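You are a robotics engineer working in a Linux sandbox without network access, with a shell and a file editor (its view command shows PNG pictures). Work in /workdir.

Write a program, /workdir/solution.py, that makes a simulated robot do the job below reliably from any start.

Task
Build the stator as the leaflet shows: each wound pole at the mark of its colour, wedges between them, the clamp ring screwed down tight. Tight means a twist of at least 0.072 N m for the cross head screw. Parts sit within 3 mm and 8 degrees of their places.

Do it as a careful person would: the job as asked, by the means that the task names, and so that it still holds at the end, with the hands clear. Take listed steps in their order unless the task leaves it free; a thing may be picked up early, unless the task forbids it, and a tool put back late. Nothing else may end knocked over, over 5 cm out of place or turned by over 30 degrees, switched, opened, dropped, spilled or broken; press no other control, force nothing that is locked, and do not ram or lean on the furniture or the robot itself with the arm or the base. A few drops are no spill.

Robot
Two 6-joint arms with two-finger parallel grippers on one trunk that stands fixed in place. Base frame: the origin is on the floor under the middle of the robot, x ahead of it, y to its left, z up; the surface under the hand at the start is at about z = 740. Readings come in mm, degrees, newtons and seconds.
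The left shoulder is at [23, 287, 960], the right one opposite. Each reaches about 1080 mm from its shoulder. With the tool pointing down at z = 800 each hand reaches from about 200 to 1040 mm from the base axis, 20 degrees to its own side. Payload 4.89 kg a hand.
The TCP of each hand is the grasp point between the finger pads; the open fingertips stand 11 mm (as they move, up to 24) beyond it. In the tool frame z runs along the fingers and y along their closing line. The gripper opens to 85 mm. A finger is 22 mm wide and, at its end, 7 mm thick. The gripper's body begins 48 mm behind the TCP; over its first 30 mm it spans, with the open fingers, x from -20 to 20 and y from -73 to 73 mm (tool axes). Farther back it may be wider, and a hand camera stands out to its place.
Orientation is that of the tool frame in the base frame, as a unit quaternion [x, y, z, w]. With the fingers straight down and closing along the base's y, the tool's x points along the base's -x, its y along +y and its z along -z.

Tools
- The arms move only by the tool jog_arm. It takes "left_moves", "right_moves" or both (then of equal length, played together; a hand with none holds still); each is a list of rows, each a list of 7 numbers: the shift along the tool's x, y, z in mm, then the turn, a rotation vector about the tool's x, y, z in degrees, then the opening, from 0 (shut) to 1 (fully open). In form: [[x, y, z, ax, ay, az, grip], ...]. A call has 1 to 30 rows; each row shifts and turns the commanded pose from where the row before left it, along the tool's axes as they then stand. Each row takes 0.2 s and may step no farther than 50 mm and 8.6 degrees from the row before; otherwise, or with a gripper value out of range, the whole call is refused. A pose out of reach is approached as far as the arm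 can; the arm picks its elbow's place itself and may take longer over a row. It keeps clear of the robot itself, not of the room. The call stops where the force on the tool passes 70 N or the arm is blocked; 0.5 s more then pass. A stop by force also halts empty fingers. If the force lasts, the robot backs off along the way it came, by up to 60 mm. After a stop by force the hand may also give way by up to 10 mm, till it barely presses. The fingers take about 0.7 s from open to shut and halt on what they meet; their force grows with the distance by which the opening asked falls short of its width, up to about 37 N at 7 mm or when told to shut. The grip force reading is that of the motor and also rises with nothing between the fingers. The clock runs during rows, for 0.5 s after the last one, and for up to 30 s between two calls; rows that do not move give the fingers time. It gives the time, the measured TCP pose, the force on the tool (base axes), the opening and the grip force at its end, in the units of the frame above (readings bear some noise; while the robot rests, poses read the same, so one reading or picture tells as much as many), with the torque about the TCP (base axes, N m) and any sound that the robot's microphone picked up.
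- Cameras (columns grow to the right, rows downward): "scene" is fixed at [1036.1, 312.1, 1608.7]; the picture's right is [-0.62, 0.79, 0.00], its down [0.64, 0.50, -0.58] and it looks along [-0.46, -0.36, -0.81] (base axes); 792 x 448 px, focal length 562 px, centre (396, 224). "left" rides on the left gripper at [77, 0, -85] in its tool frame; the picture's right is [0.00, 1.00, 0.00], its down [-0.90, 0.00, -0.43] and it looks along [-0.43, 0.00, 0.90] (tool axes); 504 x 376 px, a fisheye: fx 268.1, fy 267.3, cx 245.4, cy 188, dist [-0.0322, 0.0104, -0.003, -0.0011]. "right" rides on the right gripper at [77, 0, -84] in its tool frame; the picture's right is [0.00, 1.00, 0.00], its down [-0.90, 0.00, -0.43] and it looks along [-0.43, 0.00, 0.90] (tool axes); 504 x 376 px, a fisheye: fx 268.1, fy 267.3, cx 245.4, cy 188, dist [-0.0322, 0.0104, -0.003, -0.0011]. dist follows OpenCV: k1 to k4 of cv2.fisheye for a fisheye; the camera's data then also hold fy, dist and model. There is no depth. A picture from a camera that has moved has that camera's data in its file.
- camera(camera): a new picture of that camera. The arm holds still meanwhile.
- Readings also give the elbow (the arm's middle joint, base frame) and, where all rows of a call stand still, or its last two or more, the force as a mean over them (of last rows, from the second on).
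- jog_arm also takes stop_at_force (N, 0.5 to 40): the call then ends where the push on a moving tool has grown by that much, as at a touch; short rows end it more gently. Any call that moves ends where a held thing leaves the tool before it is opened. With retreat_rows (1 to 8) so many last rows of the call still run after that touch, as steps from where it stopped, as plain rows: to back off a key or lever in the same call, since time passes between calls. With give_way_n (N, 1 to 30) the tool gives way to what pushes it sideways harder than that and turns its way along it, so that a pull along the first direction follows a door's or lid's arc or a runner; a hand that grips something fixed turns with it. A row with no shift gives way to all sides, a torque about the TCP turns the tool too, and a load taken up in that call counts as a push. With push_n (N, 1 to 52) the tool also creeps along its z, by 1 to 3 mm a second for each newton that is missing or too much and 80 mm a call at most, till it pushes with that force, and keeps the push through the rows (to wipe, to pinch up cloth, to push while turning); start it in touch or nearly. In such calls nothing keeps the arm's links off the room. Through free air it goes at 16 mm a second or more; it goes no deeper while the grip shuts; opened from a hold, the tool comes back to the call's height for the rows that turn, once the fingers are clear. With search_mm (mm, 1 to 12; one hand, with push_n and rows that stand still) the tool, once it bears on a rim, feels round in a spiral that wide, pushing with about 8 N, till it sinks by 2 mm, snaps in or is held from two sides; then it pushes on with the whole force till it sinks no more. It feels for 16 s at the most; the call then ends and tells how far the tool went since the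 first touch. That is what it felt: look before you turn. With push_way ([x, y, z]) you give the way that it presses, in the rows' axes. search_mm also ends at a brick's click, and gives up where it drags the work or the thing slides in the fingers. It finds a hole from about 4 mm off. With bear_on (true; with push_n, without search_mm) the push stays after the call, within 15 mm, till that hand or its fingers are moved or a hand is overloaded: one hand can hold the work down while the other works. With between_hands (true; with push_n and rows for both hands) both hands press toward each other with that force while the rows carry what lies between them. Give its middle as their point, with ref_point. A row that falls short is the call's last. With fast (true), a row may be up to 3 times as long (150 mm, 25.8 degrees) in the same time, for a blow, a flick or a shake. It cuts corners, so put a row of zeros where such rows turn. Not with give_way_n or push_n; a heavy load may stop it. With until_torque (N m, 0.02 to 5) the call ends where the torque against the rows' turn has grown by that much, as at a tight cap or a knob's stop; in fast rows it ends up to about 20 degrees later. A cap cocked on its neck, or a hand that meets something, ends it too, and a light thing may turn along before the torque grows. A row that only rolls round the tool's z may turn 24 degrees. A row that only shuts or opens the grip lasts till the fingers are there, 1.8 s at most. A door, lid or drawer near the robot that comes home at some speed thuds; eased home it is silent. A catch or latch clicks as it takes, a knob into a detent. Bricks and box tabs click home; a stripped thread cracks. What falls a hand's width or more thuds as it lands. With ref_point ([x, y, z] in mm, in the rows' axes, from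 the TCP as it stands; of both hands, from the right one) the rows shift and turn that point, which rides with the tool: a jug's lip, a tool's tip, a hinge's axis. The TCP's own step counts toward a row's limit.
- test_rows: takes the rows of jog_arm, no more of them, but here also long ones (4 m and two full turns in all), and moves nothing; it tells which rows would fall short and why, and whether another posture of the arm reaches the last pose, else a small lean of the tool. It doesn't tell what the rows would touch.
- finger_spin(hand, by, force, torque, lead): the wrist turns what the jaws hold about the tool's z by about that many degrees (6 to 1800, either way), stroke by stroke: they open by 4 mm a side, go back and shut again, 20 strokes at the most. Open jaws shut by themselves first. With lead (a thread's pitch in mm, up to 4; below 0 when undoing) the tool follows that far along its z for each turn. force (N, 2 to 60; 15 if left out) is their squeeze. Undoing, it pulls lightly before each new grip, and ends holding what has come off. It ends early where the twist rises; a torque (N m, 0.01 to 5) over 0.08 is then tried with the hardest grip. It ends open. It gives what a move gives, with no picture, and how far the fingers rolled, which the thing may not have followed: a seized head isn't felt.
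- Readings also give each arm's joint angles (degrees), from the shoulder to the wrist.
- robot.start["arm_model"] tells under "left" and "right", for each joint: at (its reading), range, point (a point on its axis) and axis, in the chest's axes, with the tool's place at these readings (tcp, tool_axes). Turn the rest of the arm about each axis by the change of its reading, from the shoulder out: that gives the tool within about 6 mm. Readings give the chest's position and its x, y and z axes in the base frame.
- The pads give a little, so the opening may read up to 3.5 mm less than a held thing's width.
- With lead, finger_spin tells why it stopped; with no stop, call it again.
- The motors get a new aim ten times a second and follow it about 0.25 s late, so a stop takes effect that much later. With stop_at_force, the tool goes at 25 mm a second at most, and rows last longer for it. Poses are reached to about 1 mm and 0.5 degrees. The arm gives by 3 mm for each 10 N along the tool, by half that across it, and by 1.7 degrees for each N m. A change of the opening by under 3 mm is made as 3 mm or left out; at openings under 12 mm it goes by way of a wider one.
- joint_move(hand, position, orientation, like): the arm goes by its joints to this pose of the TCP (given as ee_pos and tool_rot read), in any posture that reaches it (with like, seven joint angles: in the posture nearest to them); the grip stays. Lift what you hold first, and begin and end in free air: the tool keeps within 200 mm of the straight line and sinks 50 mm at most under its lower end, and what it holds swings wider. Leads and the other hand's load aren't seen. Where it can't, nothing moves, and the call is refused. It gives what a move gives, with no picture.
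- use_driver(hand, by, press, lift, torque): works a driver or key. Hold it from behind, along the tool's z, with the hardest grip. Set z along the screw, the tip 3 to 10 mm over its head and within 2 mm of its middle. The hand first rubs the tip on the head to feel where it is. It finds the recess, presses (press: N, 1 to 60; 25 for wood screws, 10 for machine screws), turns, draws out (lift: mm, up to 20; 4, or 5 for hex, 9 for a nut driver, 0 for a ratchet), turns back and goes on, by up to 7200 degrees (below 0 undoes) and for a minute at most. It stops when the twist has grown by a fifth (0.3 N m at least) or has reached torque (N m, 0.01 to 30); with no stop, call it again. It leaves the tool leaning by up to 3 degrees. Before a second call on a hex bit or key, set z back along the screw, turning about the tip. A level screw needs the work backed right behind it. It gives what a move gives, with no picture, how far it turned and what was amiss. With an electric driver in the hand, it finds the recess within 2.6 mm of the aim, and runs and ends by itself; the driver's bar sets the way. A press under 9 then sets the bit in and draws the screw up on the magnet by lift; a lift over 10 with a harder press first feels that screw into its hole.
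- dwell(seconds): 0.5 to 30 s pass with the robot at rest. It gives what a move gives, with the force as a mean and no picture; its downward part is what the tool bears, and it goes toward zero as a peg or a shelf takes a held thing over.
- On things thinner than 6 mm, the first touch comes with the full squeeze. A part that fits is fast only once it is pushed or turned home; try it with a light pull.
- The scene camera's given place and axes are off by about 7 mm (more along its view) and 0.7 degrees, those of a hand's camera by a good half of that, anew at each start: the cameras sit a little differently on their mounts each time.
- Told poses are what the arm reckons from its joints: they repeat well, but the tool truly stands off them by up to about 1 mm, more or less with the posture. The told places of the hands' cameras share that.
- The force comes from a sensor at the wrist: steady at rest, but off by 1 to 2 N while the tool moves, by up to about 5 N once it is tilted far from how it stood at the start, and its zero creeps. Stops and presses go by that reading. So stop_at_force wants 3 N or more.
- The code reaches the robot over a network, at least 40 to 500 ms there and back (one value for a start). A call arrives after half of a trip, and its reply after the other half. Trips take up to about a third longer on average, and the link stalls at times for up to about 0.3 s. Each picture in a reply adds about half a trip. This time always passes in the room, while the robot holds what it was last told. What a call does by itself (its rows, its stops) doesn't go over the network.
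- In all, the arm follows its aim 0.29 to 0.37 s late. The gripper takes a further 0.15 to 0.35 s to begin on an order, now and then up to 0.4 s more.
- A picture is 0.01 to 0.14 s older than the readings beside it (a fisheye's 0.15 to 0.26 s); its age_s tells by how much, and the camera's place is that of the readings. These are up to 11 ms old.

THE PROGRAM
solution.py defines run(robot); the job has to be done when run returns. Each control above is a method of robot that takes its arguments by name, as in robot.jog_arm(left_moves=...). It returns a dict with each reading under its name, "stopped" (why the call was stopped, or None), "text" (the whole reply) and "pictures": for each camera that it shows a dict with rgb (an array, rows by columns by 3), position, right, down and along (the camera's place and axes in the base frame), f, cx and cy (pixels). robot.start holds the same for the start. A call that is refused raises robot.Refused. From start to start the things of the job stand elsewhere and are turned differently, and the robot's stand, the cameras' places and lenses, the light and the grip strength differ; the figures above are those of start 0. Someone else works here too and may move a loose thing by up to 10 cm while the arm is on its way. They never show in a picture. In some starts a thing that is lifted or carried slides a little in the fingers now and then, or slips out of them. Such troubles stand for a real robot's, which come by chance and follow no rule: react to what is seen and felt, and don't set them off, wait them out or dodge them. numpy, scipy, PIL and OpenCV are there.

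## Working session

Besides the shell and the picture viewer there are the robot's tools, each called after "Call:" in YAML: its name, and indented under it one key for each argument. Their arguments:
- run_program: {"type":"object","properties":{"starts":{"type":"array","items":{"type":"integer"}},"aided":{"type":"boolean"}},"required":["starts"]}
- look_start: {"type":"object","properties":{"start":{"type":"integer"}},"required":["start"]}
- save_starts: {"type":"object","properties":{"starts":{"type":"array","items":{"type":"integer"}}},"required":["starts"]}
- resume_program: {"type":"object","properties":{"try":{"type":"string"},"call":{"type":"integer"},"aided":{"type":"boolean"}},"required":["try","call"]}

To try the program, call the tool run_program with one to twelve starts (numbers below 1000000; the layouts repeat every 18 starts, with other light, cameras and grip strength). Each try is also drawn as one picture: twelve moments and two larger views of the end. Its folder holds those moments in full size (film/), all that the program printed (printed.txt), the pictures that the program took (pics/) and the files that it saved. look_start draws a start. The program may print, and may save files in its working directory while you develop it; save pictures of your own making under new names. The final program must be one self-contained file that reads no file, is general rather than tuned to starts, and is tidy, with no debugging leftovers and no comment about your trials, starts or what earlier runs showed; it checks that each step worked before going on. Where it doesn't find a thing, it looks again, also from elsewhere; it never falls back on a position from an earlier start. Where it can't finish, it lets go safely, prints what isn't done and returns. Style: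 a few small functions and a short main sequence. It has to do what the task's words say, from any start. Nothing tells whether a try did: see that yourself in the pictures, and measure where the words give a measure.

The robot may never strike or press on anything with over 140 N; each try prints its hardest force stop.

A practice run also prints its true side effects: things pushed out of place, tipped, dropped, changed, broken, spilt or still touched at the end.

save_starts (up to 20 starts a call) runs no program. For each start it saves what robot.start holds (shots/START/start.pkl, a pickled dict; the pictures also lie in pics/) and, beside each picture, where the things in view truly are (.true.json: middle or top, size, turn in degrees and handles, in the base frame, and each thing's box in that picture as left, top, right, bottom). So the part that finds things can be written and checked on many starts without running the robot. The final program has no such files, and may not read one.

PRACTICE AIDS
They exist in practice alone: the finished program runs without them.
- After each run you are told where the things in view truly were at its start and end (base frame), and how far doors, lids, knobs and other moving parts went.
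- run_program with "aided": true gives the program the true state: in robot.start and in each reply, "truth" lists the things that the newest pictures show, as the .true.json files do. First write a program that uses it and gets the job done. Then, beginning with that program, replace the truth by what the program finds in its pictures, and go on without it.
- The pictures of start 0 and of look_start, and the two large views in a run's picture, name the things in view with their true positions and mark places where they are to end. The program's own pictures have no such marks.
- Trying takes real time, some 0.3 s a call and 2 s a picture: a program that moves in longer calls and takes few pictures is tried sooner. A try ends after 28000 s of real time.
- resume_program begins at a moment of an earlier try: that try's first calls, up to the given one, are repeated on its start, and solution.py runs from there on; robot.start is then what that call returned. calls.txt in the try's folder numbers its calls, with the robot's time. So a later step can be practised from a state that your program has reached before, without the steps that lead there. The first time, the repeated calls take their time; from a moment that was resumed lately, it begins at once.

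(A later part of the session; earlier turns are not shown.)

View /tmp/o.png

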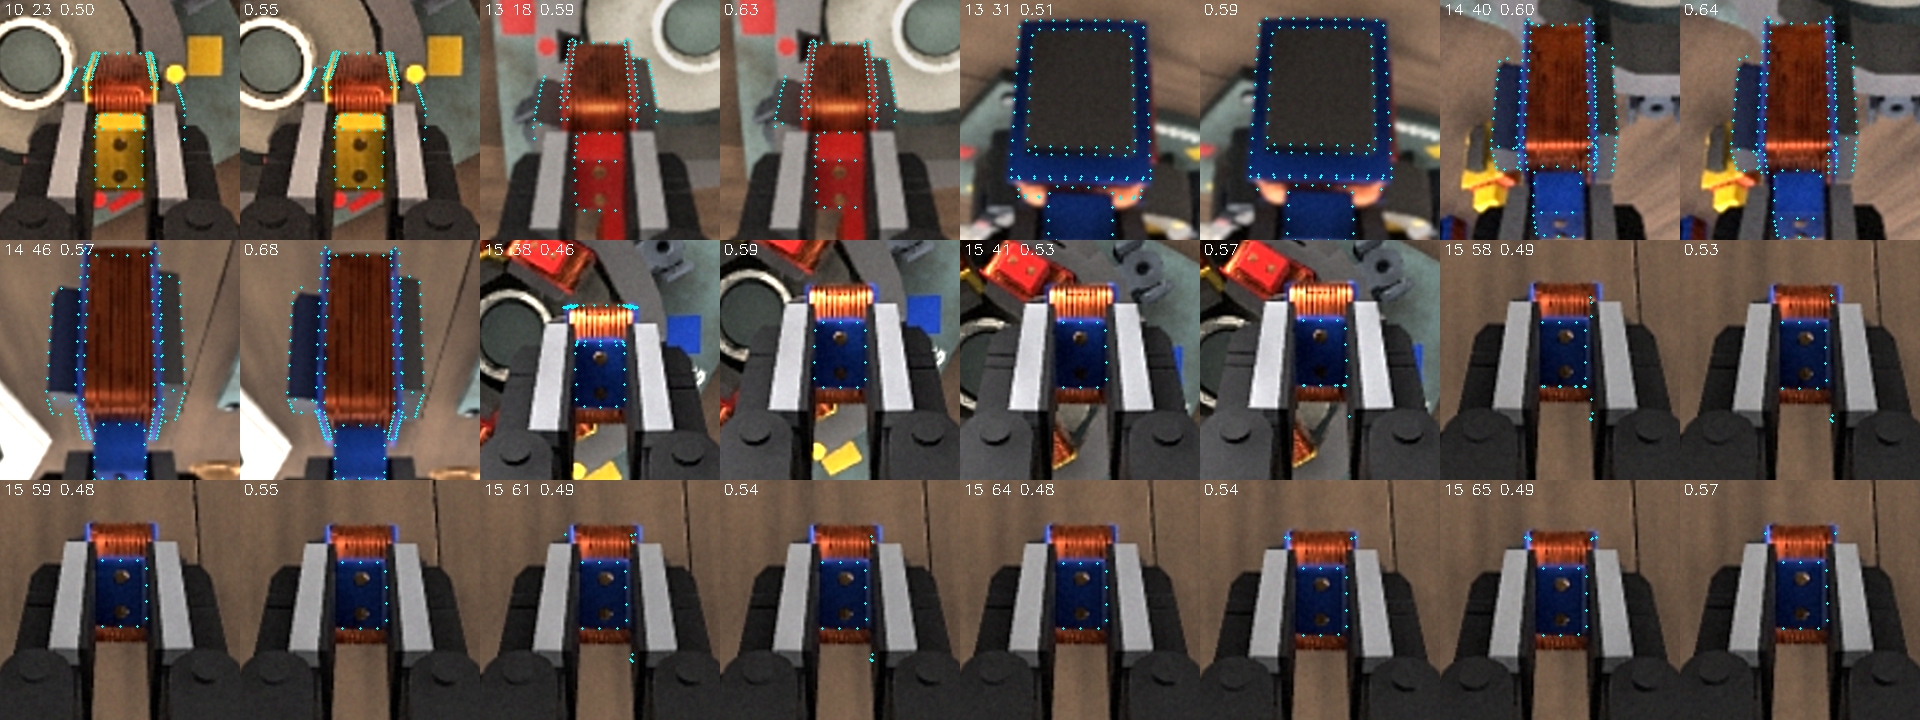

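```bash
cd /workdir; ls; ls dev dev/src; wc -l dev/src/*; ls runs | tail -30; cat dev/build.sh
```

```text
dev
pics
runs
shots
solution.py
start0
dev:
NODRIVER
base0.py
base1.py
build.sh
data.py
debug.py
geo.py
inhand.py
lib.py
mont.py
mz.sh
runs.py
show.py
src
sub.py
sum.sh
vis0.py

dev/src:
10_geometry.py
20_shapes.py
30_vision.py
40_arm.py
50_kinds.py
60_bench.py
70_build.py
80_screws.py
90_main.py
   73 dev/src/10_geometry.py
  168 dev/src/20_shapes.py
  183 dev/src/30_vision.py
  186 dev/src/40_arm.py
   98 dev/src/50_kinds.py
  201 dev/src/60_bench.py
  128 dev/src/70_build.py
  138 dev/src/80_screws.py
   14 dev/src/90_main.py
 1189 total
018_start7
018_start8
018_start9
019_start12
019_start13
019_start14
019_start15
019_start16
019_start17
020_start1
021_start1
021_start4
022_start1
023_start1
024_start1
025_start1
026_start2
026_start5
027_start0
027_start10
027_start11
027_start12
027_start13
027_start14
027_start15
027_start3
027_start6
027_start7
027_start8
027_start9
#!/bin/bash
# build.sh [final | STATEFILE [EXPERIMENT]]
cd /workdir/dev
cat src/*.py > /workdir/solution.py
if [ "$1" != final ]; then
  if [ -n "$1" ]; then sed "s#^_RESUME = None#_RESUME = '$(realpath /workdir/runs/$1)'#" debug.py >> /workdir/solution.py; else cat debug.py >> /workdir/solution.py; fi
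  [ -n "$2" ] && cat "$2" >> /workdir/solution.py
fi
python3 -c "import sys; sys.path.insert(0,'/workdir'); sys.dont_write_bytecode=True; import solution; print('ok')"
```

```bash
cd /workdir; cat dev/src/10* dev/src/20* dev/src/30*
```

```text
"""Builds the six pole stator in its jig: disc, poles, wedges, clamp ring and screws.

Things are found by fitting models of their edges and colours to the hand cameras'
pictures. Lengths are in mm and angles in degrees; a pose is a 4 x 4 matrix.
"""
from collections import namedtuple
from dataclasses import dataclass
from functools import lru_cache
from itertools import islice, product

import cv2
import numpy as np
from numpy.linalg import inv, norm
from scipy.optimize import least_squares
from scipy.spatial.transform import Rotation

TABLE = 740.0
UP = np.array([0.0, 0.0, 1.0])


class Failure(Exception):
    """A step did not work."""


# ------------------------------------------------------------------ poses

def pose(place=(0, 0, 0), yaw=0.0, pitch=0.0, roll=0.0):
    T = np.eye(4)
    T[:3, :3] = Rotation.from_euler("ZYX", [yaw, pitch, roll], degrees=True).as_matrix()
    T[:3, 3] = place
    return T


def nudges(steps):
    """Poses from rows of a shift and a rotation vector."""
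    steps = np.asarray(steps, float)
    T = np.zeros(steps.shape[:-1] + (4, 4)) + np.eye(4)
    T[..., :3, :3] = Rotation.from_rotvec(steps[..., 3:], degrees=True).as_matrix()
    T[..., :3, 3] = steps[..., :3]
    return T


def step_between(A, B):
    """The shift and rotation vector that lead from A to B, in A's axes."""
    D = inv(A) @ B
    return np.r_[D[:3, 3], Rotation.from_matrix(D[:3, :3]).as_rotvec(degrees=True)]


def moved(T, shift):
    return pose(shift) @ T


def place(T):
    return T[:3, 3]


def apply(T, points):
    return np.asarray(points, float) @ np.swapaxes(T[..., :3, :3], -1, -2) + (
        T[..., None, :3, 3] if T.ndim > 2 else T[:3, 3])


def polar(radius, angle, z=0.0):
    return np.array([radius * np.cos(np.radians(angle)), radius * np.sin(np.radians(angle)), z])


def unit(v):
    return v / (norm(v, axis=-1, keepdims=True) + 1e-9)


def gap(a, b):
    """The distance between two points as seen from above."""
    return norm(np.asarray(a)[..., :2] - np.asarray(b)[..., :2], axis=-1)


# ------------------------------------------------------------------ shapes

# hue, its spread, least and most saturation, least and most brightness against the table's
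COLOURS = {"red": (2, 12, 0.48, 2, 0.15, 99), "yellow": (50, 11, 0.45, 2, 0.15, 99), "blue": (226, 22, 0.33, 2, 0.15, 99),
           "green": (135, 30, 0.3, 2, 0.15, 99), "wood": (27, 13, 0.23, 0.72, 0.15, 99), "pine": (33, 11, 0.36, 0.8, 1.35, 99),
           "grey": (0, 999, -1, 0.23, 0.15, 99), "steel": (0, 999, -1, 0.38, 0.15, 99), "dark": (0, 999, -1, 0.42, -1, 0.75)}


def circle(radius, centre=(0, 0), sides=24):
    return np.array([polar(radius, a)[:2] + centre[:2] for a in np.arange(sides) * 360 / sides])


def rectangle(x0, x1, half):
    return np.array([(x0, -half), (x1, -half), (x1, half), (x0, half)], float)


def turned(outline, angle):
    return np.asarray(outline, float) @ pose(yaw=angle)[:2, :2].T


def along(a, b, spacing):
    n = max(1, round(norm(b - a) / spacing))
    return a + np.outer((np.arange(n) + 0.5) / n, b - a)


class Shape:
    """How a thing looks: points on its edges, coloured spots, and boxes that hide them."""

    def __init__(self, spacing):
        self.spacing = spacing
        self.edges = np.zeros((0, 13))  # point, direction, the two faces' normals, smooth
        self.spots = np.zeros((0, 7))  # point, normal, colour
        self.boxes = np.zeros((0, 2, 3))

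    def edge(self, a, b, face, other, smooth=False):
        rows = [np.r_[p, unit(b - a), face, other, smooth] for p in along(a, b, self.spacing)]
        self.edges = np.vstack([self.edges, *rows])

    def spot(self, points, normal, colour):
        if colour:
            rows = [np.r_[p, normal, list(COLOURS).index(colour)] for p in points]
            self.spots = np.vstack([self.spots, *rows])
        return self

    def paint(self, outline, z, colour=None):
        """A flat outline that runs anticlockwise round its colour."""
        corners = np.c_[outline, np.full(len(outline), z)]
        for a, b in zip(corners, np.roll(corners, -1, 0)):
            self.edge(a, b, UP, UP)
            self.spot(along(a, b, 2 * self.spacing) + 2 * np.cross(UP, unit(b - a)), UP, colour)
        return self

    def prism(self, outline, low, high, colour=None, hides=False, taper=1.0, ends=(True, True)):
        """An upright prism whose top is the outline times taper; a clockwise outline makes a hole."""
        feet = np.c_[outline, np.full(len(outline), low)]
        heads = np.c_[np.multiply(outline, taper), np.full(len(outline), high)]
        sides = unit(np.cross(np.roll(feet, -1, 0) - feet, heads - feet))
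        for k, side in enumerate(sides):
            after = (k + 1) % len(sides)
            self.edge(feet[k], heads[k], side, sides[k - 1], side @ sides[k - 1] > 0.85)
            for corners, way, sharp in zip((feet, heads), (-UP, UP), ends):
                if sharp is not None:
                    self.edge(corners[k], corners[after], side, way if sharp else side)
                if sharp:
                    self.spot(along(corners[k], corners[after], 2 * self.spacing) - 2 * side, way, colour)
            if high - low > 10:
                for foot, head in zip(*(along(c[k], c[after], 2 * self.spacing) for c in (feet, heads))):
                    self.spot(along(foot, head, 2 * self.spacing), side, colour)
        if hides:
            self.boxes = np.vstack([self.boxes, [[feet.min(0) + 0.3, heads.max(0) - 0.3]]])
        return self

    def between(self, low, high=np.inf):
        """The slice of the shape between two heights."""
        part = Shape(self.spacing)
        part.edges, part.spots = (rows[(rows[:, 2] >= low) & (rows[:, 2] <= high)] for rows in (self.edges, self.spots))
        part.boxes = self.boxes
        return part

    @property
    def points(self):
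        return np.vstack([self.edges[:, :3], self.spots[:, :3]])


POLE_ANGLES = {"red": (0, 180), "yellow": (60, 240), "blue": (120, 300)}
LUG_ANGLES, LUG_RADIUS, RIM = (30, 150, 270), 76.0, 48.0


def jig_shape():
    shape = Shape(5).paint(circle(67.1, sides=72), RIM).paint(rectangle(-92, 92, 92), 8)
    slot = [(51, -14.5), (51, -4.5), (58.6, -7.1), (58.6, 7.1), (51, 4.5), (51, 14.5)]
    shape.paint(np.vstack([turned(slot, a) for a in range(0, 360, 60)]), RIM)
    for colour, angles in POLE_ANGLES.items():
        for a in angles:
            shape.paint(circle(3.8, polar(62.7, a), 10), RIM, colour)
            shape.paint(turned(rectangle(74, 89, 9.2), a), 8, colour)
    for a in LUG_ANGLES:
        shape.paint(circle(8.4, polar(LUG_RADIUS, a), 12), RIM)
        shape.paint(circle(2.3, polar(LUG_RADIUS, a), 8), RIM)
    shape.boxes = np.array([[(-x, -y, 9), (x, y, RIM - 1)] for x, y in ((62, 25), (47, 47), (25, 62))])
    return shape


def disc_shape():
    shape = Shape(6).prism(circle(48.5, sides=48), 0, 2, "grey").prism(circle(20.3), 2, 18, "grey")
    return shape.paint(circle(17), 18)


def pole_shape(colour):
    shape = Shape(3.5).prism(rectangle(-5.6, 5.6, 7.2), 44.5, 57, colour, True)
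    shape.prism(rectangle(-9.4, -7.5, 15.6), 2, 43.2, colour).prism(rectangle(7.8, 9.5, 15.6), 2, 43.2, colour)
    for y in (-15.5, 15.5):
        shape.edge(np.array([-7.5, y, 4.2]), np.array([7.8, y, 4.2]), unit(np.array([0, y, 0])), -UP)
    shape.boxes = np.vstack([shape.boxes, [[(-9.1, -15, 5), (9.2, 15, 42.2)]]])
    shape.prism(rectangle(-14.5, -9.4, 11.7), 8, 38, "grey", True)
    return shape.prism([(9.5, -4.4), (17.2, -6.6), (17.2, 6.6), (9.5, 4.4)], 8, 38, "grey", True)


def wedge_shape():
    return Shape(3).prism([(-6.8, 2.2), (-6.8, -2.2), (7, -10.1), (7, 10.1)], 3.5, 55, "green")


def ring_shape():
    shape = Shape(6).prism(circle(67.3, sides=60), 0, 10, "grey").prism(circle(54, sides=48)[::-1], 0, 10, "grey")
    for a in LUG_ANGLES:
        shape.paint(circle(8.5, polar(LUG_RADIUS, a), 16), 5.5, "grey")
        shape.paint(circle(3.2, polar(LUG_RADIUS, a), 10), 5.5)
    return shape


def screw_shape():
    shape = Shape(1.5).prism(circle(4.25, sides=16), 13, 17.7, hides=True)
    return shape.prism(circle(2.4, sides=16), 0.2, 13, ends=(True, None)).spot([(0, 0, 18)], UP, "steel")


def driver_shape():
    shape = Shape(4).prism(circle(2.75, sides=16), 3, 98, ends=(False, None))
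    shape.prism(circle(12.2), 103, 125.7, "red", ends=(False, False))
    shape.prism(circle(12), 125.7, 150, taper=1.3, ends=(None, None))
    shape.prism(circle(15.6), 150, 187.7, taper=1.04, ends=(None, False))
    return shape.prism(circle(16.2), 187.7, 202, "red", taper=0.9, ends=(None, True))


def driver_marks():
    """The driver's shaft and the borders of its colours, which look alike from all sides of its oval handle."""
    shape = Shape(4).prism(circle(2.75, sides=16), 4, 95, ends=(None, None))
    for radius, z, sides, below, above in ((2.75, 3.3, 48, None, "dark"), (2.75, 15.5, 16, "dark", None), (11.7, 103.2, 24, None, "red"),
                                           (11.9, 125.7, 36, "red", "dark"), (16, 187.7, 72, "dark", "red")):
        corners = np.c_[circle(radius, sides=sides), np.full(sides, z)]
        for a, b in zip(corners, np.roll(corners, -1, 0)):
            side = unit((a + b) * (1, 1, 0))
            shape.edge(a, b, side, side)
            shape.spot([a - side - 2 * UP], side, below).spot([a - side + 3 * UP], side, above)
    return shape


def leaflet_shape():
    """The leaflet's face, which leans back from its foot on the x axis."""
    shape, rise, normal = Shape(15), np.array([0, -134.0, 265]), unit(np.array([0, 265.0, 134]))
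    left, right = np.array([-210.0, 0, 0]), np.array([210.0, 0, 0])
    for a, b in ((left, right), (left, left + rise), (right, right + rise), (left + rise, right + rise)):
        shape.edge(a, b, normal, normal)
    for foot in along(left, right, 20):
        shape.spot(along(foot, foot + rise, 20), normal, "grey")
        shape.spot([foot + (0, y, 0) for y in (6, 14, 22)], UP, "wood")
    return shape


# ------------------------------------------------------------------ seeing

def finger_length(width):
    """How far the fingertips stand beyond the TCP at this opening."""
    return np.sqrt(57.5 ** 2 - (37 - (85.4 - width) / 2) ** 2) - 33


def hand_boxes(width):
    """The fingers and the gripper's body as boxes in the tool frame."""
    end, half = finger_length(width), width / 2
    finger = [[(-11, half, end - 37), (11, half + 8, end)], [(-11, half, end - 37), (11, half + 13, end - 20)],
              [(-14, half, -36), (14, half + 22, -14)], [(-18, half, -50), (18, half + 38, -26)]]
    mirrored = [[(a[0], -b[1], a[2]), (b[0], -a[1], b[2])] for a, b in finger]
    return np.array(finger + mirrored + [[(-20, -73, -100), (20, 73, -44)]])


def hidden(points, eye, boxes):
    """Whether a box lies between each point and the eye."""
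    ends = (boxes[:, :, None] - points) / (eye - points + 1e-9)
    enter, leave = ends.min(1).max(-1), ends.max(1).min(-1)
    return ((enter < leave) & (leave > 0) & (enter < 1)).any(0)


def edge_field(rgb):
    """Edge directions as doubled angles, their strength scaled by the contrast around."""
    image = cv2.resize(rgb, None, fx=2, fy=2, interpolation=cv2.INTER_CUBIC).astype(np.float32)
    image = cv2.GaussianBlur(image * (100 / np.median(image[:400])), (0, 0), 1.0)
    gx, gy = cv2.Sobel(image, -1, 1, 0), cv2.Sobel(image, -1, 0, 1)
    xx, xy, yy = (gx * gx).sum(2), (gx * gy).sum(2), (gy * gy).sum(2)
    strength = np.sqrt(xx + yy) + 1e-3
    scale = strength * (1.5 * cv2.GaussianBlur(strength, (0, 0), 3) + 30)
    return np.dstack([(yy - xx) / scale, -2 * xy / scale])


def colour_maps(rgb):
    image = cv2.GaussianBlur(rgb.astype(np.float32), (0, 0), 0.6)
    hue, saturation, value = cv2.split(cv2.cvtColor(image + 1, cv2.COLOR_RGB2HSV))
    brown = (abs(hue - 25) < 12) & (saturation > 0.25) & (value > 20)
    brightness = value / (np.median(value[brown]) if brown.sum() > 500 else 80)
    return [np.clip(0.5 + np.min([(spread - abs((hue - middle + 180) % 360 - 180)) / 6, (saturation - least) / 0.1,
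                                  (most - saturation) / 0.1, (brightness - darkest) / 0.2,
                                  (brightest - brightness) / 0.5], 0), 0, 1).astype(np.float32)
            for middle, spread, least, most, darkest, brightest in COLOURS.values()]


def sample(image, pixels):
    return cv2.remap(image, pixels.astype(np.float32), None, cv2.INTER_LINEAR)


class View:
    """A picture from a hand's camera."""

    def __init__(self, picture, arm):
        self.arm, self.tool, self.boxes = arm, arm.pose, hand_boxes(arm.width)
        self.told = pose(picture["position"])
        axes = np.array([picture["right"], picture["down"], picture["along"]]).T
        self.told[:3, :3] = Rotation.from_matrix(axes).as_matrix()
        self.focal = np.array([picture["f"], picture["fy"]], np.float32)
        self.centre = np.array([picture["cx"], picture["cy"]], np.float32)
        self.bend = np.array([*picture["dist"][::-1], 1], np.float32)
        self.size = np.array(picture["rgb"].shape[1::-1])
        self.field, self.colours = edge_field(picture["rgb"]), colour_maps(picture["rgb"])

    @property
    def camera(self):
        return self.told @ self.arm.mount

    def pixels(self, points, T=np.eye(4)):
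        q = apply(inv(self.camera) @ T, points).astype(np.float32 if T.ndim > 2 else float)
        off = np.hypot(q[..., 0], q[..., 1]) + 1e-6
        angle = np.arctan2(off, q[..., 2])
        return q[..., :2] * (angle * np.polyval(self.bend, angle ** 2) / off)[..., None] * self.focal + self.centre

    def shows(self, points):
        """Whether the points lie in the picture and clear of the fingers."""
        pixels, to_tool = self.pixels(points), inv(self.tool)
        inside = ((pixels > 3) & (pixels < self.size - 4)).all(-1) & (norm(pixels - self.centre, axis=-1) < 255)
        return inside & ~hidden(apply(to_tool, points), apply(to_tool, place(self.camera)), self.boxes)

    def scorer(self, shape, T):
        """A function that rates poses near T by the edges and the colours that show here."""
        eye, edges, spots = apply(inv(T), place(self.camera)), shape.edges, shape.spots
        front = [((eye - edges[:, :3]) * edges[:, k:k + 3]).sum(1) > 0 for k in (6, 9)]
        edges = edges[np.where(edges[:, 12], front[0] ^ front[1], front[0] | front[1])]
        spots = spots[(unit(eye - spots[:, :3]) * spots[:, 3:6]).sum(1) > 0.2]
        edges, spots = (rows[~hidden(rows[:, :3], eye, shape.boxes) & self.shows(apply(T, rows[:, :3]))]
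                        for rows in (edges, spots))
        run = (self.pixels(edges[:, :3] + edges[:, 3:6], T) - self.pixels(edges[:, :3], T)) @ [1, 1j]
        weight = run ** 2 / (abs(run) + 1e-6)

        def rate(poses):
            sums = np.zeros((len(poses), 4)) + [0, abs(run).sum(), 0, len(spots)]
            if len(edges):
                field = sample(self.field, 2 * self.pixels(edges[:, :3], poses) + 0.5)
                sums[:, 0] = field[..., 0] @ weight.real + field[..., 1] @ weight.imag
            for colour in set(spots[:, 6]):
                pixels = self.pixels(spots[spots[:, 6] == colour, :3], poses)
                sums[:, 2] += sample(self.colours[int(colour)], pixels).sum(1)
            return sums
        return rate


def rating(scorers, poses):
    edge, length, colour, count = sum(rate(poses) for rate in scorers).T
    return 0.7 * edge / (length + 20) + 0.3 * colour / (count + 1)


def nudged(T, steps, pivot=None):
    """T shifted along and turned about a pivot's axes; by default the base's axes at T's place."""
    pivot = pose(place(T)) if pivot is None else pivot
    return pivot @ nudges(steps) @ inv(pivot) @ T


def fit(shape, T, views, spans, pivot=None, grain=1.0):
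    """The pose within spans (shifts and turns) of T that suits the views best, and its rating."""
    pivot = pose(place(T)) if pivot is None else pivot
    points = apply(inv(pivot) @ T, shape.edges[:, :3])
    pixel = grain * min(norm(place(view.camera) - apply(pivot, points.mean(0))) / view.focal[0] for view in views)
    levers = np.radians([np.percentile(norm(np.delete(points, k, 1), axis=1), 80) for k in range(3)])
    step = np.r_[[2 * pixel] * 3, np.minimum(3 * pixel / levers, 15)] * (np.array(spans) > 0)
    grids = [np.arange(-(span // size), span // size + 1) * size if span else [0] for span, size in zip(spans, step)]
    shifts = np.array(list(product(*grids[:3], [0], [0], [0])))
    starts = []
    for turn in product([0], [0], [0], *grids[3:]):
        scores = rating([view.scorer(shape, nudged(T, turn, pivot)) for view in views], nudged(T, shifts + turn, pivot))
        starts.append((scores.max(), shifts[scores.argmax()] + turn))
    around = np.array(list(product(*[(0, -size, size) if size else [0] for size in step])))
    results = []
    for _, best in sorted(starts, key=lambda start: -start[0])[:4]:
        scorers = [view.scorer(shape, nudged(T, best, pivot)) for view in views]
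        for scale in (0.5, 0.5, 0.25, 0.25, 0.12, 0.12, 0.06):
            scores = rating(scorers, nudged(T, best + around * scale, pivot))
            best = best + around[scores.argmax()] * scale
        results.append((nudged(T, best, pivot), scores.max()))
    return max(results, key=lambda result: result[1])


class Chart:
    """The colours that views show over the table, layer by layer, as seen from above."""
    CELL = 4.0

    def __init__(self, views):
        self.views, self.layers = views, {}
        self.grid = np.dstack(np.meshgrid(np.arange(250, 1150, self.CELL), np.arange(-600, 600, self.CELL)))

    def layer(self, height):
        if height not in self.layers:
            points = np.dstack([self.grid, np.full(self.grid.shape[:2], TABLE + height)])
            total, weights = 0, 1e-3
            for view in self.views:
                weight = view.shows(points.reshape(-1, 3)).reshape(points.shape[:2])
                weight = weight * (400 / norm(points - place(view.camera), axis=-1)) ** 2
                pixels = view.pixels(points)
                total += np.array([sample(colour, pixels) for colour in view.colours]) * weight
                weights += weight
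            self.layers[height] = dict(zip(COLOURS, total / weights))
        return self.layers[height]

    def share(self, colour, height, inner, outer):
        """The share of a colour in a ring round each cell; for "no" and a colour, what is left."""
        span = np.arange(-(outer // self.CELL), outer // self.CELL + 1) * self.CELL
        radius = np.hypot(*np.meshgrid(span, span))
        ring = ((radius >= inner) & (radius <= outer)).astype(float)
        share = cv2.filter2D(self.layer(height)[colour.split()[-1]], -1, ring / ring.sum())
        return np.clip(1 - 3 * share if colour.startswith("no ") else share, 0, 1)

    def is_bare(self, spot, radius):
        """Whether only the table's top shows round a spot."""
        near = gap(self.grid, spot) < radius
        return near.any() and (self.layer(0)["wood"] - self.layer(0)["pine"])[near].mean() > 0.9

    def peaks(self, signs, count, apart, centre=None):
        """The places where all the signs of a thing come together most strongly."""
        votes, found = np.prod([self.share(*sign) for sign in signs], 0), []
        if centre is not None:
            votes[gap(self.grid, centre) > 460] = 0
        floor = 0.08 * votes.max()
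        while len(found) < count and votes.max() > floor:
            found.append(np.r_[self.grid.reshape(-1, 2)[votes.argmax()], TABLE])
            votes[gap(self.grid, found[-1]) < apart] = 0
        return found
```

```bash
cd /workdir; cat dev/src/40* dev/src/50* dev/src/60*
```

```text
# ------------------------------------------------------------------ arms

def pointing(yaw, tilt=0.0):
    """The tool at the origin, pointing down but for a tilt about its closing line."""
    return pose(yaw=yaw, pitch=180 - tilt)


def backed(T, distance):
    return T @ pose((0, 0, -distance))


def box_points(boxes, spacing):
    grids = [[np.linspace(a, b, int(np.ceil((b - a) / spacing)) + 1) for a, b in zip(*box)] for box in boxes]
    return np.array([point for grid in grids for point in product(*grid)])


BODY = box_points([[(-20, -73, -100), (20, 73, -48)], [(68, -14, -112), (96, 14, -84)],
                   [(-57, -20, -120), (-28, 20, -82)], [(-38, -38, -190), (38, 38, -98)]], 20)
BALL = np.array([polar(np.cos(dip), a, -np.sin(dip)) for dip in (0, 0.5, 1.0, 1.5) for a in range(0, 360, 30)])


@lru_cache(None)
def hand_points(width):
    return np.vstack([box_points(hand_boxes(width)[:-1], 9), BODY])


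class Relief:
    """How high things stand over the table, each grown by its margin."""
    CELL = 2.0

    def __init__(self, things):
        self.heights = np.full((700, 800), TABLE, np.float32)
        for margin in {thing.kind.margin for thing in things}:
            points = np.vstack([apply(t.pose, t.kind.shape.points) for t in things if t.kind.margin == margin])
            layer, size = np.zeros_like(self.heights), int(2 * margin / self.CELL) + 1
            np.maximum.at(layer, self.cells(points), points[:, 2])
            layer = cv2.dilate(layer, cv2.getStructuringElement(cv2.MORPH_ELLIPSE, (size, size)))
            self.heights = np.maximum(self.heights, layer + max(0, margin - 4))

    def cells(self, points):
        cells = np.round((points[:, :2] + (0, 800)) / self.CELL).astype(int)
        return tuple(np.clip(cells, 0, np.subtract(self.heights.shape, 1)).T)

    def clearance(self, points):
        return (points[:, 2] - self.heights[self.cells(points)]).min()


class Arm:
    """One arm. Its posture is: swing, radius, TCP height, and the wrist's pitch, side tilt and roll."""

    def __init__(self, robot, name):
        self.robot, self.name, self.reading = robot, name, robot.start
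        self.side = 1 if name == "right" else -1
        self.base = np.array([60, -420.0 * self.side, 960])
        self.mount = np.eye(4)  # where the camera truly sits, from where it is told to
        self.opening = 85.0
        self.thing, self.held = None, None  # what it holds, and that thing's pose in the tool frame

    def read(self, name):
        return np.array(self.reading[f"{self.name}_{name}"], float)

    @property
    def pose(self):
        T = pose(self.read("ee_pos"))
        T[:3, :3] = Rotation.from_quat(self.read("tool_rot")).as_matrix()
        return T

    @property
    def width(self):
        return float(self.read("gripper_width"))

    def posture(self, T):
        """The postures for tool poses, and how far each stretches the arm."""
        wrist = T[..., :3, 3] - 242 * T[..., :3, 2] - self.base
        out = np.maximum(norm(wrist[..., :2], axis=-1), 134)
        swing = np.arctan2(wrist[..., 1], wrist[..., 0]) - np.arcsin(self.side * 133.5 / out)
        ahead, left = ((np.cos(a)[..., None] * T[..., 0, :3] + np.sin(a)[..., None] * T[..., 1, :3])
                       for a in (swing, swing + np.pi / 2))
        pitch = np.arctan2(-ahead[..., 2], -T[..., 2, 2])
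        radius = np.sqrt(out ** 2 - 133.5 ** 2) - 100 * np.cos(pitch)
        angles = np.degrees([swing, pitch, np.arcsin(left[..., 2]), np.arctan2(-left[..., 0], left[..., 1])])
        posture = np.stack([angles[0], radius, T[..., 2, 3], *angles[1:]], -1)
        return posture, np.hypot(radius, wrist[..., 2] + 100 * np.sin(pitch))

    def tool_at(self, posture):
        swing, radius, height, pitch, tilt, roll = posture
        T = pose(yaw=swing) @ pose((radius + 100 * np.cos(np.radians(pitch)), self.side * 133.5, 0), 0, pitch, tilt)
        T = moved(T @ pose(yaw=roll) @ pointing(0) @ pose((0, 0, 242)), self.base)
        T[2, 3] = height
        return T

    def reaches(self, T, spare=0):
        posture, stretch = self.posture(T)
        return (stretch < 808 - spare) & (posture[..., 1] > 130) & (abs(posture[..., 5]) < 171 - spare) & (
            T[..., 2, 2] < -0.55)

    def points(self, T, width):
        """Points on the hand, the wrist and the forearm."""
        (swing, radius, _, pitch, _, _), stretch = self.posture(T)
        wrist = place(backed(T, 242))
        knuckle = wrist - 100 * pose(yaw=swing, pitch=pitch)[:3, 0]
        forearm = self.base + polar(radius, swing, knuckle[2] - self.base[2])
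        rise = np.arccos(min(1, (stretch ** 2 - 26800) / (784 * stretch))) - np.arctan2(knuckle[2] - self.base[2], radius)
        to_elbow = polar(-np.cos(rise), swing, np.sin(rise))
        balls = [wrist, knuckle, (knuckle + forearm) / 2, forearm, forearm + 70 * to_elbow, forearm + 140 * to_elbow]
        return np.vstack([apply(T, hand_points(round(width)))] + [centre + 48 * BALL for centre in balls])

    def clearance(self, T, relief, width):
        return relief.clearance(self.points(T, width))

    def sweep(self, a, b):
        """Tool poses from posture a to posture b, each within a row's step of the one before."""
        count = 1
        while norm(b - a) > 0.01:
            poses = [self.tool_at(a + (b - a) * k / count) for k in range(count + 1)]
            steps = np.array([step_between(A, B) for A, B in zip(poses, poses[1:])])
            excess = max(norm(steps[:, :3], axis=1).max() / 42, norm(steps[:, 3:], axis=1).max() / 8)
            if excess <= 1:
                return poses[1:]
            count = int(count * excess) + 1
        return []

    def route(self, goal, relief):
        """Legs that lead up, over and down to the goal, clear of all things."""
        def clearance(T):
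            return relief.clearance(np.vstack([self.points(T, self.width), apply(T, load)]))

        load = apply(self.held, self.thing.kind.shape.points) if self.thing else np.zeros((0, 3))
        start, end = (self.posture(T)[0] for T in (self.pose, goal))
        needs = [min(clearance(self.pose), 8) - 1, 8, min(clearance(goal), 8) - 1]
        low, high = sorted((start[2], end[2]))
        for rise, pull in sorted(product((0, 25, 60, 110, 170, 230, 290), (0, 40, 100, 180, 260)), key=sum):
            height, radius = max(low + rise, min(high, 930)), max(start[1], end[1]) - pull
            stops = [start, *(np.r_[p[0], min(p[1], radius), max(p[2], height), p[3:]] for p in (start, end)), end]
            legs = [self.sweep(a, b) for a, b in zip(stops, stops[1:])]
            if all(self.reaches(T, -4) and clearance(T) >= need for leg, need in zip(legs, needs) for T in leg):
                return legs
        raise Failure(f"the {self.name} arm has no clear way")

    def play(self, poses, step=45.0, **options):
        """Takes the tool straight from pose to pose; tells whether something stopped it."""
        rows = []
        for A, B in zip([self.pose, *poses], poses):
            way = step_between(A, B)
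            count = int(max(norm(way[:3]) / step, norm(way[3:]) / 8.4)) + 1
            stops = nudges(np.outer(np.linspace(0, 1, count + 1), way))
            rows += [[*step_between(a, b).tolist(), self.opening / 85] for a, b in zip(stops, stops[1:])]
        for first in range(0, len(rows), 30):
            self.reading = self.robot.jog_arm(**{f"{self.name}_moves": rows[first:first + 30]}, **options)
            if self.thing and not self.opening and self.width < 3:
                thing, self.thing = self.thing, None
                raise Failure(f"the {thing.kind.name} slipped out of the fingers")
            if self.reading["stopped"]:
                return True
        return False

    def line(self, goal, step=25.0, **options):
        return self.play([goal], step, **options)

    def settle(self, goal):
        """Goes straight to a near pose, and again while the reading is off."""
        for _ in range(3):
            miss = step_between(self.pose, goal)
            if gap(place(self.pose), place(goal)) > 0.6 or norm(miss[:3]) > 1.2 or norm(miss[3:]) > 0.6:
                self.line(goal)

    def travel(self, goal, relief):
        for leg in self.route(goal, relief):
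            if self.play(leg):
                raise Failure(f"the {self.name} arm was stopped on its way")

    def lower(self, depth, step=2.0, force=4):
        """Goes down by depth at most; tells whether it touched something."""
        return self.line(moved(self.pose, -depth * UP), step, stop_at_force=force)

    def fingers(self, opening):
        if opening != self.opening:
            self.opening = float(opening)
            self.play([self.pose])
        if opening:
            self.thing = None

    def look(self):
        return View(self.robot.camera(camera=self.name)["pictures"][self.name], self)


# ------------------------------------------------------------------ the parts

Grasp = namedtuple("Grasp", "pose width cost")


def pinches(spots, lowest, width, half_length, cost=0.0, tilts=(0, 15, 30, 45)):
    """Grasps at (point, yaw) spots, with the pads' lowest corner at a height in the part's frame."""
    grasps = []
    for (point, yaw), tilt, sign in product(spots, tilts, (1, -1)):
        if tilt or sign > 0:
            corner = np.r_[point[:2], lowest] - polar(sign * (min(11, half_length + 1) * (1 - tilt / 60) if tilt else 11), yaw)
            T = moved(pointing(yaw, sign * tilt), corner) @ pose((-11 * sign, 0, -finger_length(width)))
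            grasps.append(Grasp(T, width, cost + tilt))
    return grasps


def round_about(step, radius=0.0, first=0):
    return [(polar(radius, a), a + quarter) for a in range(first, first + 360, step) for quarter in (90, 270)[:1 + (radius > 0)]]


@dataclass(frozen=True)
class Descent:
    """Heights over a thing's place as it is put there."""
    entry: float  # where the hand stops to look
    bite: float  # where the thing may first meet something
    caught: float  # below which it is guided, and falls home if let go
    drop: float = 0.0  # where it is let go


@dataclass(eq=False)
class Kind:
    """A kind of thing: how it is found, held and put in."""
    name: str
    shape: Shape
    signs: list = ()  # colour, height, inner and outer radius of what marks it from above
    count: int = 1
    faint: float = 0.0  # the least rating of a sighting from afar
    sure: float = 0.0  # the least rating of a sighting from close by
    turn: float = 0.0  # how far its yaw must be searched
    stands: float = 0.0  # its height over the table where it waits
    margin: float = 4.0  # how wide a berth the hand gives it
    grasps: list = ()
    play: float = 16.0  # how much wider than it the fingers open to take it
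    slack: float = 8.0  # and to let it go
    descent: Descent = None  # into its seat
    crown: float = 0.0  # from which height on it shows when seated


def pole_kind(colour):
    grasps = []
    for askew in (0, 10, -10, 20, -20, 30, -30):
        cost, tilts = (40 + abs(askew), (30, 45, 55)) if askew else (0, (0, 15, 30, 45, 55))
        grasps += pinches(round_about(180, first=askew), 46, 12 + abs(askew) / 5, 8, cost, tilts)
        grasps += pinches(round_about(180, first=askew + 90), 46, 16 + abs(askew) / 8, 6, cost + 12, tilts)
    signs = [(colour, 50, 0, 10), (colour, 25, 0, 16), ("no " + colour, 40, 34, 44), ("wood", 10, 34, 44)]
    return Kind(colour + " pole", pole_shape(colour), signs, count=2, faint=0.2, sure=0.36, turn=180,
                grasps=grasps, descent=Descent(70, 40, 18), crown=42)


JIG = Kind("jig", jig_shape(), [("grey", RIM, 52, 66)] + [(colour, 8, 72, 92) for colour in POLE_ANGLES], sure=0.45)
LEAFLET = Kind("leaflet", leaflet_shape(), margin=16)
POLES = {colour: pole_kind(colour) for colour in POLE_ANGLES}
DISC = Kind("disc", disc_shape(), [("grey", 2, 24, 44), ("grey", 2, 44, 48), ("wood", 2, 54, 64)], faint=0.52, sure=0.5,
            grasps=pinches(round_about(30), 5, 40.6, 10, tilts=(0, 10, 20, 30)), slack=9, descent=Descent(58, 46, 10))
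WEDGE = Kind("wedge", wedge_shape(), [("green", 55, 0, 6), ("green", 35, 0, 6)], count=6, faint=0.33, sure=0.42, turn=180,
             stands=4, grasps=pinches(round_about(180), 43, 14, 8), play=12, slack=5,
             descent=Descent(70, 52, 26, 17), crown=54)
RING = Kind("clamp ring", ring_shape(), [("grey", 10, 55, 65), ("wood", 5, 0, 44), ("wood", 5, 72, 82)], faint=0.5, sure=0.5,
            turn=60, grasps=pinches(round_about(120, 59.5, 90), 3, 13.5, 10, tilts=(0, 10, 20)), descent=Descent(40, 24, 17.5, 15))
SCREW = Kind("screw", screw_shape(), [("steel", 18, 0, 4), ("pine", 9, 8, 12), ("pine", 9, 20, 30)], count=3, faint=0.2,
             sure=0.25, stands=4, grasps=pinches(round_about(30), 13.7, 8.5, 4, tilts=(0, 15, 23, 30)), play=12, slack=6, descent=Descent(34, 14, 4), crown=12)
DRIVER = Kind("driver", driver_shape(), [("red", 200, 0, 12), ("pine", 55, 8, 16), ("red", 105, 0, 8)], faint=0.25, sure=0.3,
              stands=6, margin=14, play=28, slack=28, descent=Descent(85, 55, 12),
              grasps=[Grasp(backed(moved(pointing(yaw, 43), 170 * UP), 12), 32, 0) for yaw in range(0, 360, 10)])
DRIVER_MARKS = driver_marks()
PARTS = (DISC, *POLES.values(), WEDGE, RING, SCREW)
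SET_DOWN = Descent(30, 16, 4)  # onto the table or into a holder


@dataclass(eq=False)
class Thing:
    kind: Kind
    pose: np.ndarray


def steps():
    """The leaflet's steps: each a kind of part and its seats in the jig, with a seat's like poses."""
    def seat(radius, angle, height, turn=360):
        return [pose(polar(radius, angle, height), angle + yaw) for yaw in range(0, 360, turn)]

    yield DISC, [seat(0, 0, 8, 30)]
    for colour, angles in POLE_ANGLES.items():
        yield POLES[colour], [seat(41.1, a, 10) for a in angles]
    yield WEDGE, [seat(44, a, 10) for a in range(30, 360, 60)]
    yield RING, [seat(0, 0, RIM, 120)]
    yield SCREW, [seat(LUG_RADIUS, a, 45, 30) for a in LUG_ANGLES]


# ------------------------------------------------------------------ the bench

def best_views(shape, T, views, count=2):
    """The nearest views that show most of a thing."""
    points = apply(T, shape.edges[::4, :3])
    shown = [(view.shows(points).mean(), view) for view in views]
    most = max(share for share, _ in shown)
    views = [view for share, view in shown if share >= 0.75 * most]
    return sorted(views, key=lambda view: norm(place(view.camera) - place(T)))[:count]


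class Bench:
    """The arms, and what is known of the things before them."""

    def __init__(self, robot):
        self.arms = [Arm(robot, "left"), Arm(robot, "right")]
        self.jig, self.driver, self.chart = None, None, None
        self.fixed, self.loose = [], []
        self.surveys, self.setbacks = 0, 0

    def relief(self, but=None):
        return Relief([thing for thing in self.fixed + self.loose if thing is not but])

    def park(self, arm):
        goal = moved(pointing(0), (350, -400 * arm.side, 1150))
        if norm(place(arm.pose) - place(goal)) > 20:
            arm.travel(goal, self.relief())

    def call(self, arm):
        """Gets the other arm out of this one's way."""
        for other in self.arms:
            if other is not arm and gap(place(other.pose), other.base) > 320:
                self.park(other)

    def survey(self):
        """Pictures of the whole table from above, each time from somewhat other places."""
        views, (dx, dy) = [], ((0, 0), (-50, 70), (20, -70))[self.surveys % 3]
        self.surveys += 1
        for arm in self.arms:
            if self.jig is not None:
                self.call(arm)
            arm.fingers(0)
            for x, tilt in ((850, 15), (700, 0), (480, 0)):
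                goal = moved(pointing(0, tilt), (x + dx, -(170 + dy) * arm.side, 1080))
                if arm.reaches(goal):
                    arm.travel(goal, self.relief())
                    views.append(arm.look())
            self.park(arm)
        return views

    def sightings(self, kind, chart):
        """The things of a kind that a chart shows round the jig, the likeliest first."""
        found = []
        for point in chart.peaks(kind.signs, kind.count + 3, 16 if kind is SCREW else 26, place(self.jig)):
            guess = pose(point + kind.stands * UP)
            T, score = fit(kind.shape, guess, best_views(kind.shape, guess, chart.views), (10, 10, 0, 0, 0, kind.turn))
            on_jig = abs(apply(inv(self.jig), place(T))[:2]).max() < 98
            if score > kind.faint and not on_jig and all(gap(place(T), place(other)) > 15 for _, other in found):
                found.append((score - gap(place(T), place(self.jig)) / 4000, T))
        return [Thing(kind, T) for _, T in sorted(found, key=lambda pair: -pair[0])]

    def take_stock(self, views):
        self.chart, self.loose = Chart(views), []
        for kind in PARTS:
            missing = kind.count - sum(thing.kind is kind for thing in self.fixed)
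            self.loose += self.sightings(kind, self.chart)[:missing] if missing else []

    def find_fixtures(self, views):
        """Finds the jig, the driver and the leaflet, which stands behind the jig; tells whether it did."""
        chart = Chart(views)
        fits = [fit(JIG.shape, pose(point), best_views(JIG.shape, pose(point), views, 1), (20, 20, 0, 0, 0, 180))
                for point in chart.peaks(JIG.signs, 2, 80)]
        jig, score = max(fits, key=lambda result: result[1], default=(None, 0))
        if score < JIG.sure:
            return False
        self.jig = calibrate(views, jig)
        drivers = self.sightings(DRIVER, chart)
        if not drivers:
            return False
        leaflet = self.jig @ pose((0, -220, 0))
        near = best_views(LEAFLET.shape, leaflet, views, 3)
        for spans, grain in (((150, 150, 0, 0, 0, 20), 5), ((20, 20, 0, 0, 0, 4), 1)):
            leaflet = fit(LEAFLET.shape, leaflet, near, spans, grain=grain)[0]
        self.driver = drivers[0]
        self.fixed = [Thing(JIG, self.jig), Thing(LEAFLET, leaflet), self.driver]
        return True

    def views_of_jig(self, arm):
        """Pictures of the jig with the hand turned three ways."""
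        relief, centre = self.relief(), apply(self.jig, RIM * UP)
        outward = np.degrees(np.arctan2(*(centre - arm.base)[1::-1]))
        views = []
        for roll in (-110, 0, 110):
            goals = [pose(centre, outward, -tilt) @ pointing(roll + more) @ pose((-35, 0, -120))
                     for tilt in (0, 10, 20, 30) for more in (0, 25, -25)]
            goals = [T for T in goals if arm.reaches(T, 5) and arm.clearance(T, relief, 0) > 30]
            if goals:
                arm.travel(goals[0], relief)
                views.append(arm.look())
        return views

    def explore(self):
        views = self.survey()
        while not self.find_fixtures(views):
            if self.surveys == 3:
                raise Failure("the jig or the driver was not found")
            views = self.survey()
        for arm in self.arms:
            self.call(arm)
            views += self.views_of_jig(arm)
        self.jig = self.fixed[0].pose = calibrate(views, self.jig)
        self.take_stock(views)

    def attempt(self, step, *details):
        """Tries a step; if it fails, looks over the table anew for the next try."""
        try:
            step(self, *details)
        except Failure as failure:
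            self.setbacks += 1
            if self.setbacks > 3:
                raise
            print(f"Looking again: {failure}.")
            self.take_stock(self.survey())


def calibrate(views, jig):
    """Works out how the cameras sit on the hands from their views of the jig; gives the jig's pose."""
    arms = sorted({view.arm for view in views}, key=lambda arm: arm.name)
    marks = JIG.shape.edges[::6, :3]
    for spans in ((12, 12, 12, 0, 0, 0), (3, 3, 3, 0, 0, 2)):
        sights = []
        for view in views:
            shown = view.shows(apply(jig, marks))
            T, score = fit(JIG.shape, jig, [view], spans) if shown.mean() > 0.7 else (None, 0)
            if score > JIG.sure:
                sights.append((view, marks[shown], view.pixels(marks[shown], T)))

        def errors(x):
            for arm, mount in zip(arms, x[3:].reshape(-1, 6)):
                arm.mount = nudges(mount)
            T = nudged(jig, (x[0], x[1], 0, 0, 0, x[2]))
            misses = [(view.pixels(points, T) - pixels).ravel() / 3 for view, points, pixels in sights]
            return np.concatenate(misses + [x[3:] / np.tile([4, 4, 6, 0.4, 0.4, 0.4], len(arms))])

        x = least_squares(errors, np.zeros(3 + 6 * len(arms)), loss="soft_l1").x
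        errors(x)
        jig = nudged(jig, (x[0], x[1], 0, 0, 0, x[2]))
    return jig


Plan = namedtuple("Plan", "arm grasp goal")


def plans(bench, thing, goals, descent, relief):
    """The ways to take a thing to one of the goals with one grasp, the best first."""
    kind, options = thing.kind, []
    grasps = np.array([grasp.pose for grasp in kind.grasps])
    takes, puts = thing.pose @ grasps, np.array(goals)[None] @ grasps[:, None]
    for arm in bench.arms:
        fits = arm.reaches(takes, 3) & arm.reaches(moved(takes, 25 * UP), 3)
        fits = fits[:, None] & arm.reaches(puts, 3) & arm.reaches(moved(puts, descent.entry * UP), 3)
        now, take, put = (arm.posture(T)[0] for T in (arm.pose, takes, puts))
        turning = abs(take[:, 5] - now[5])[:, None] + abs(put[..., 5] - take[:, None, 5])
        costs = np.array([grasp.cost for grasp in kind.grasps])[:, None] + turning / 40 + (
            put[..., 1] + take[:, None, 1]) / 100 + 3 * (now[2] > 1100)
        options += [(costs[g, s], Plan(arm, kind.grasps[g], goals[s])) for g, s in zip(*np.nonzero(fits))]
    for _, plan in sorted(options, key=lambda option: option[0]):
        put = moved(plan.goal @ plan.grasp.pose, descent.drop * UP)
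        if can_take(plan, thing, relief) and plan.arm.clearance(put, relief, plan.grasp.width + kind.slack) > -0.5:
            yield plan


def can_take(plan, thing, relief):
    take, opening = thing.pose @ plan.grasp.pose, plan.grasp.width + thing.kind.play
    return plan.arm.reaches(take) and all(
        plan.arm.clearance(backed(take, distance), relief, opening) > 0.5 for distance in (0, 25, 50))


def free_spots(bench, thing):
    """Bare places on the table between the jig and the things round it, the nearest to the robot first."""
    others = np.vstack([apply(t.pose, t.kind.shape.points) for t in bench.fixed + bench.loose if t is not thing])
    room = norm(thing.kind.shape.points[:, :2], axis=1).max() + 35
    spots = [apply(bench.jig, polar(radius, a)) for radius in range(140, 300, 30) for a in range(0, 360, 15)]
    spots = [spot for spot in spots if gap(others, spot).min() > room and bench.chart.is_bare(spot, room - 10)]
    return sorted(spots, key=lambda spot: min(gap(spot, arm.base) for arm in bench.arms))


def choose_plan(bench, thing, seats):
    """A plan that takes the thing to a seat, or else to a place on the table from where one does."""
    kind, relief = thing.kind, bench.relief(but=thing)
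    plan = next(plans(bench, thing, seats, kind.descent, relief), None)
    if plan and plan.grasp.cost <= 32:
        return plan
    for spot in free_spots(bench, thing)[:12]:
        stops = [T for T in (pose(spot, yaw) for yaw in range(0, 360, 30))
                 if any(way.grasp.cost <= 20 for way in islice(plans(bench, Thing(kind, T), seats, kind.descent, relief), 1))]
        for way in plans(bench, thing, stops, SET_DOWN, relief) if stops else ():
            return way
    return plan
```

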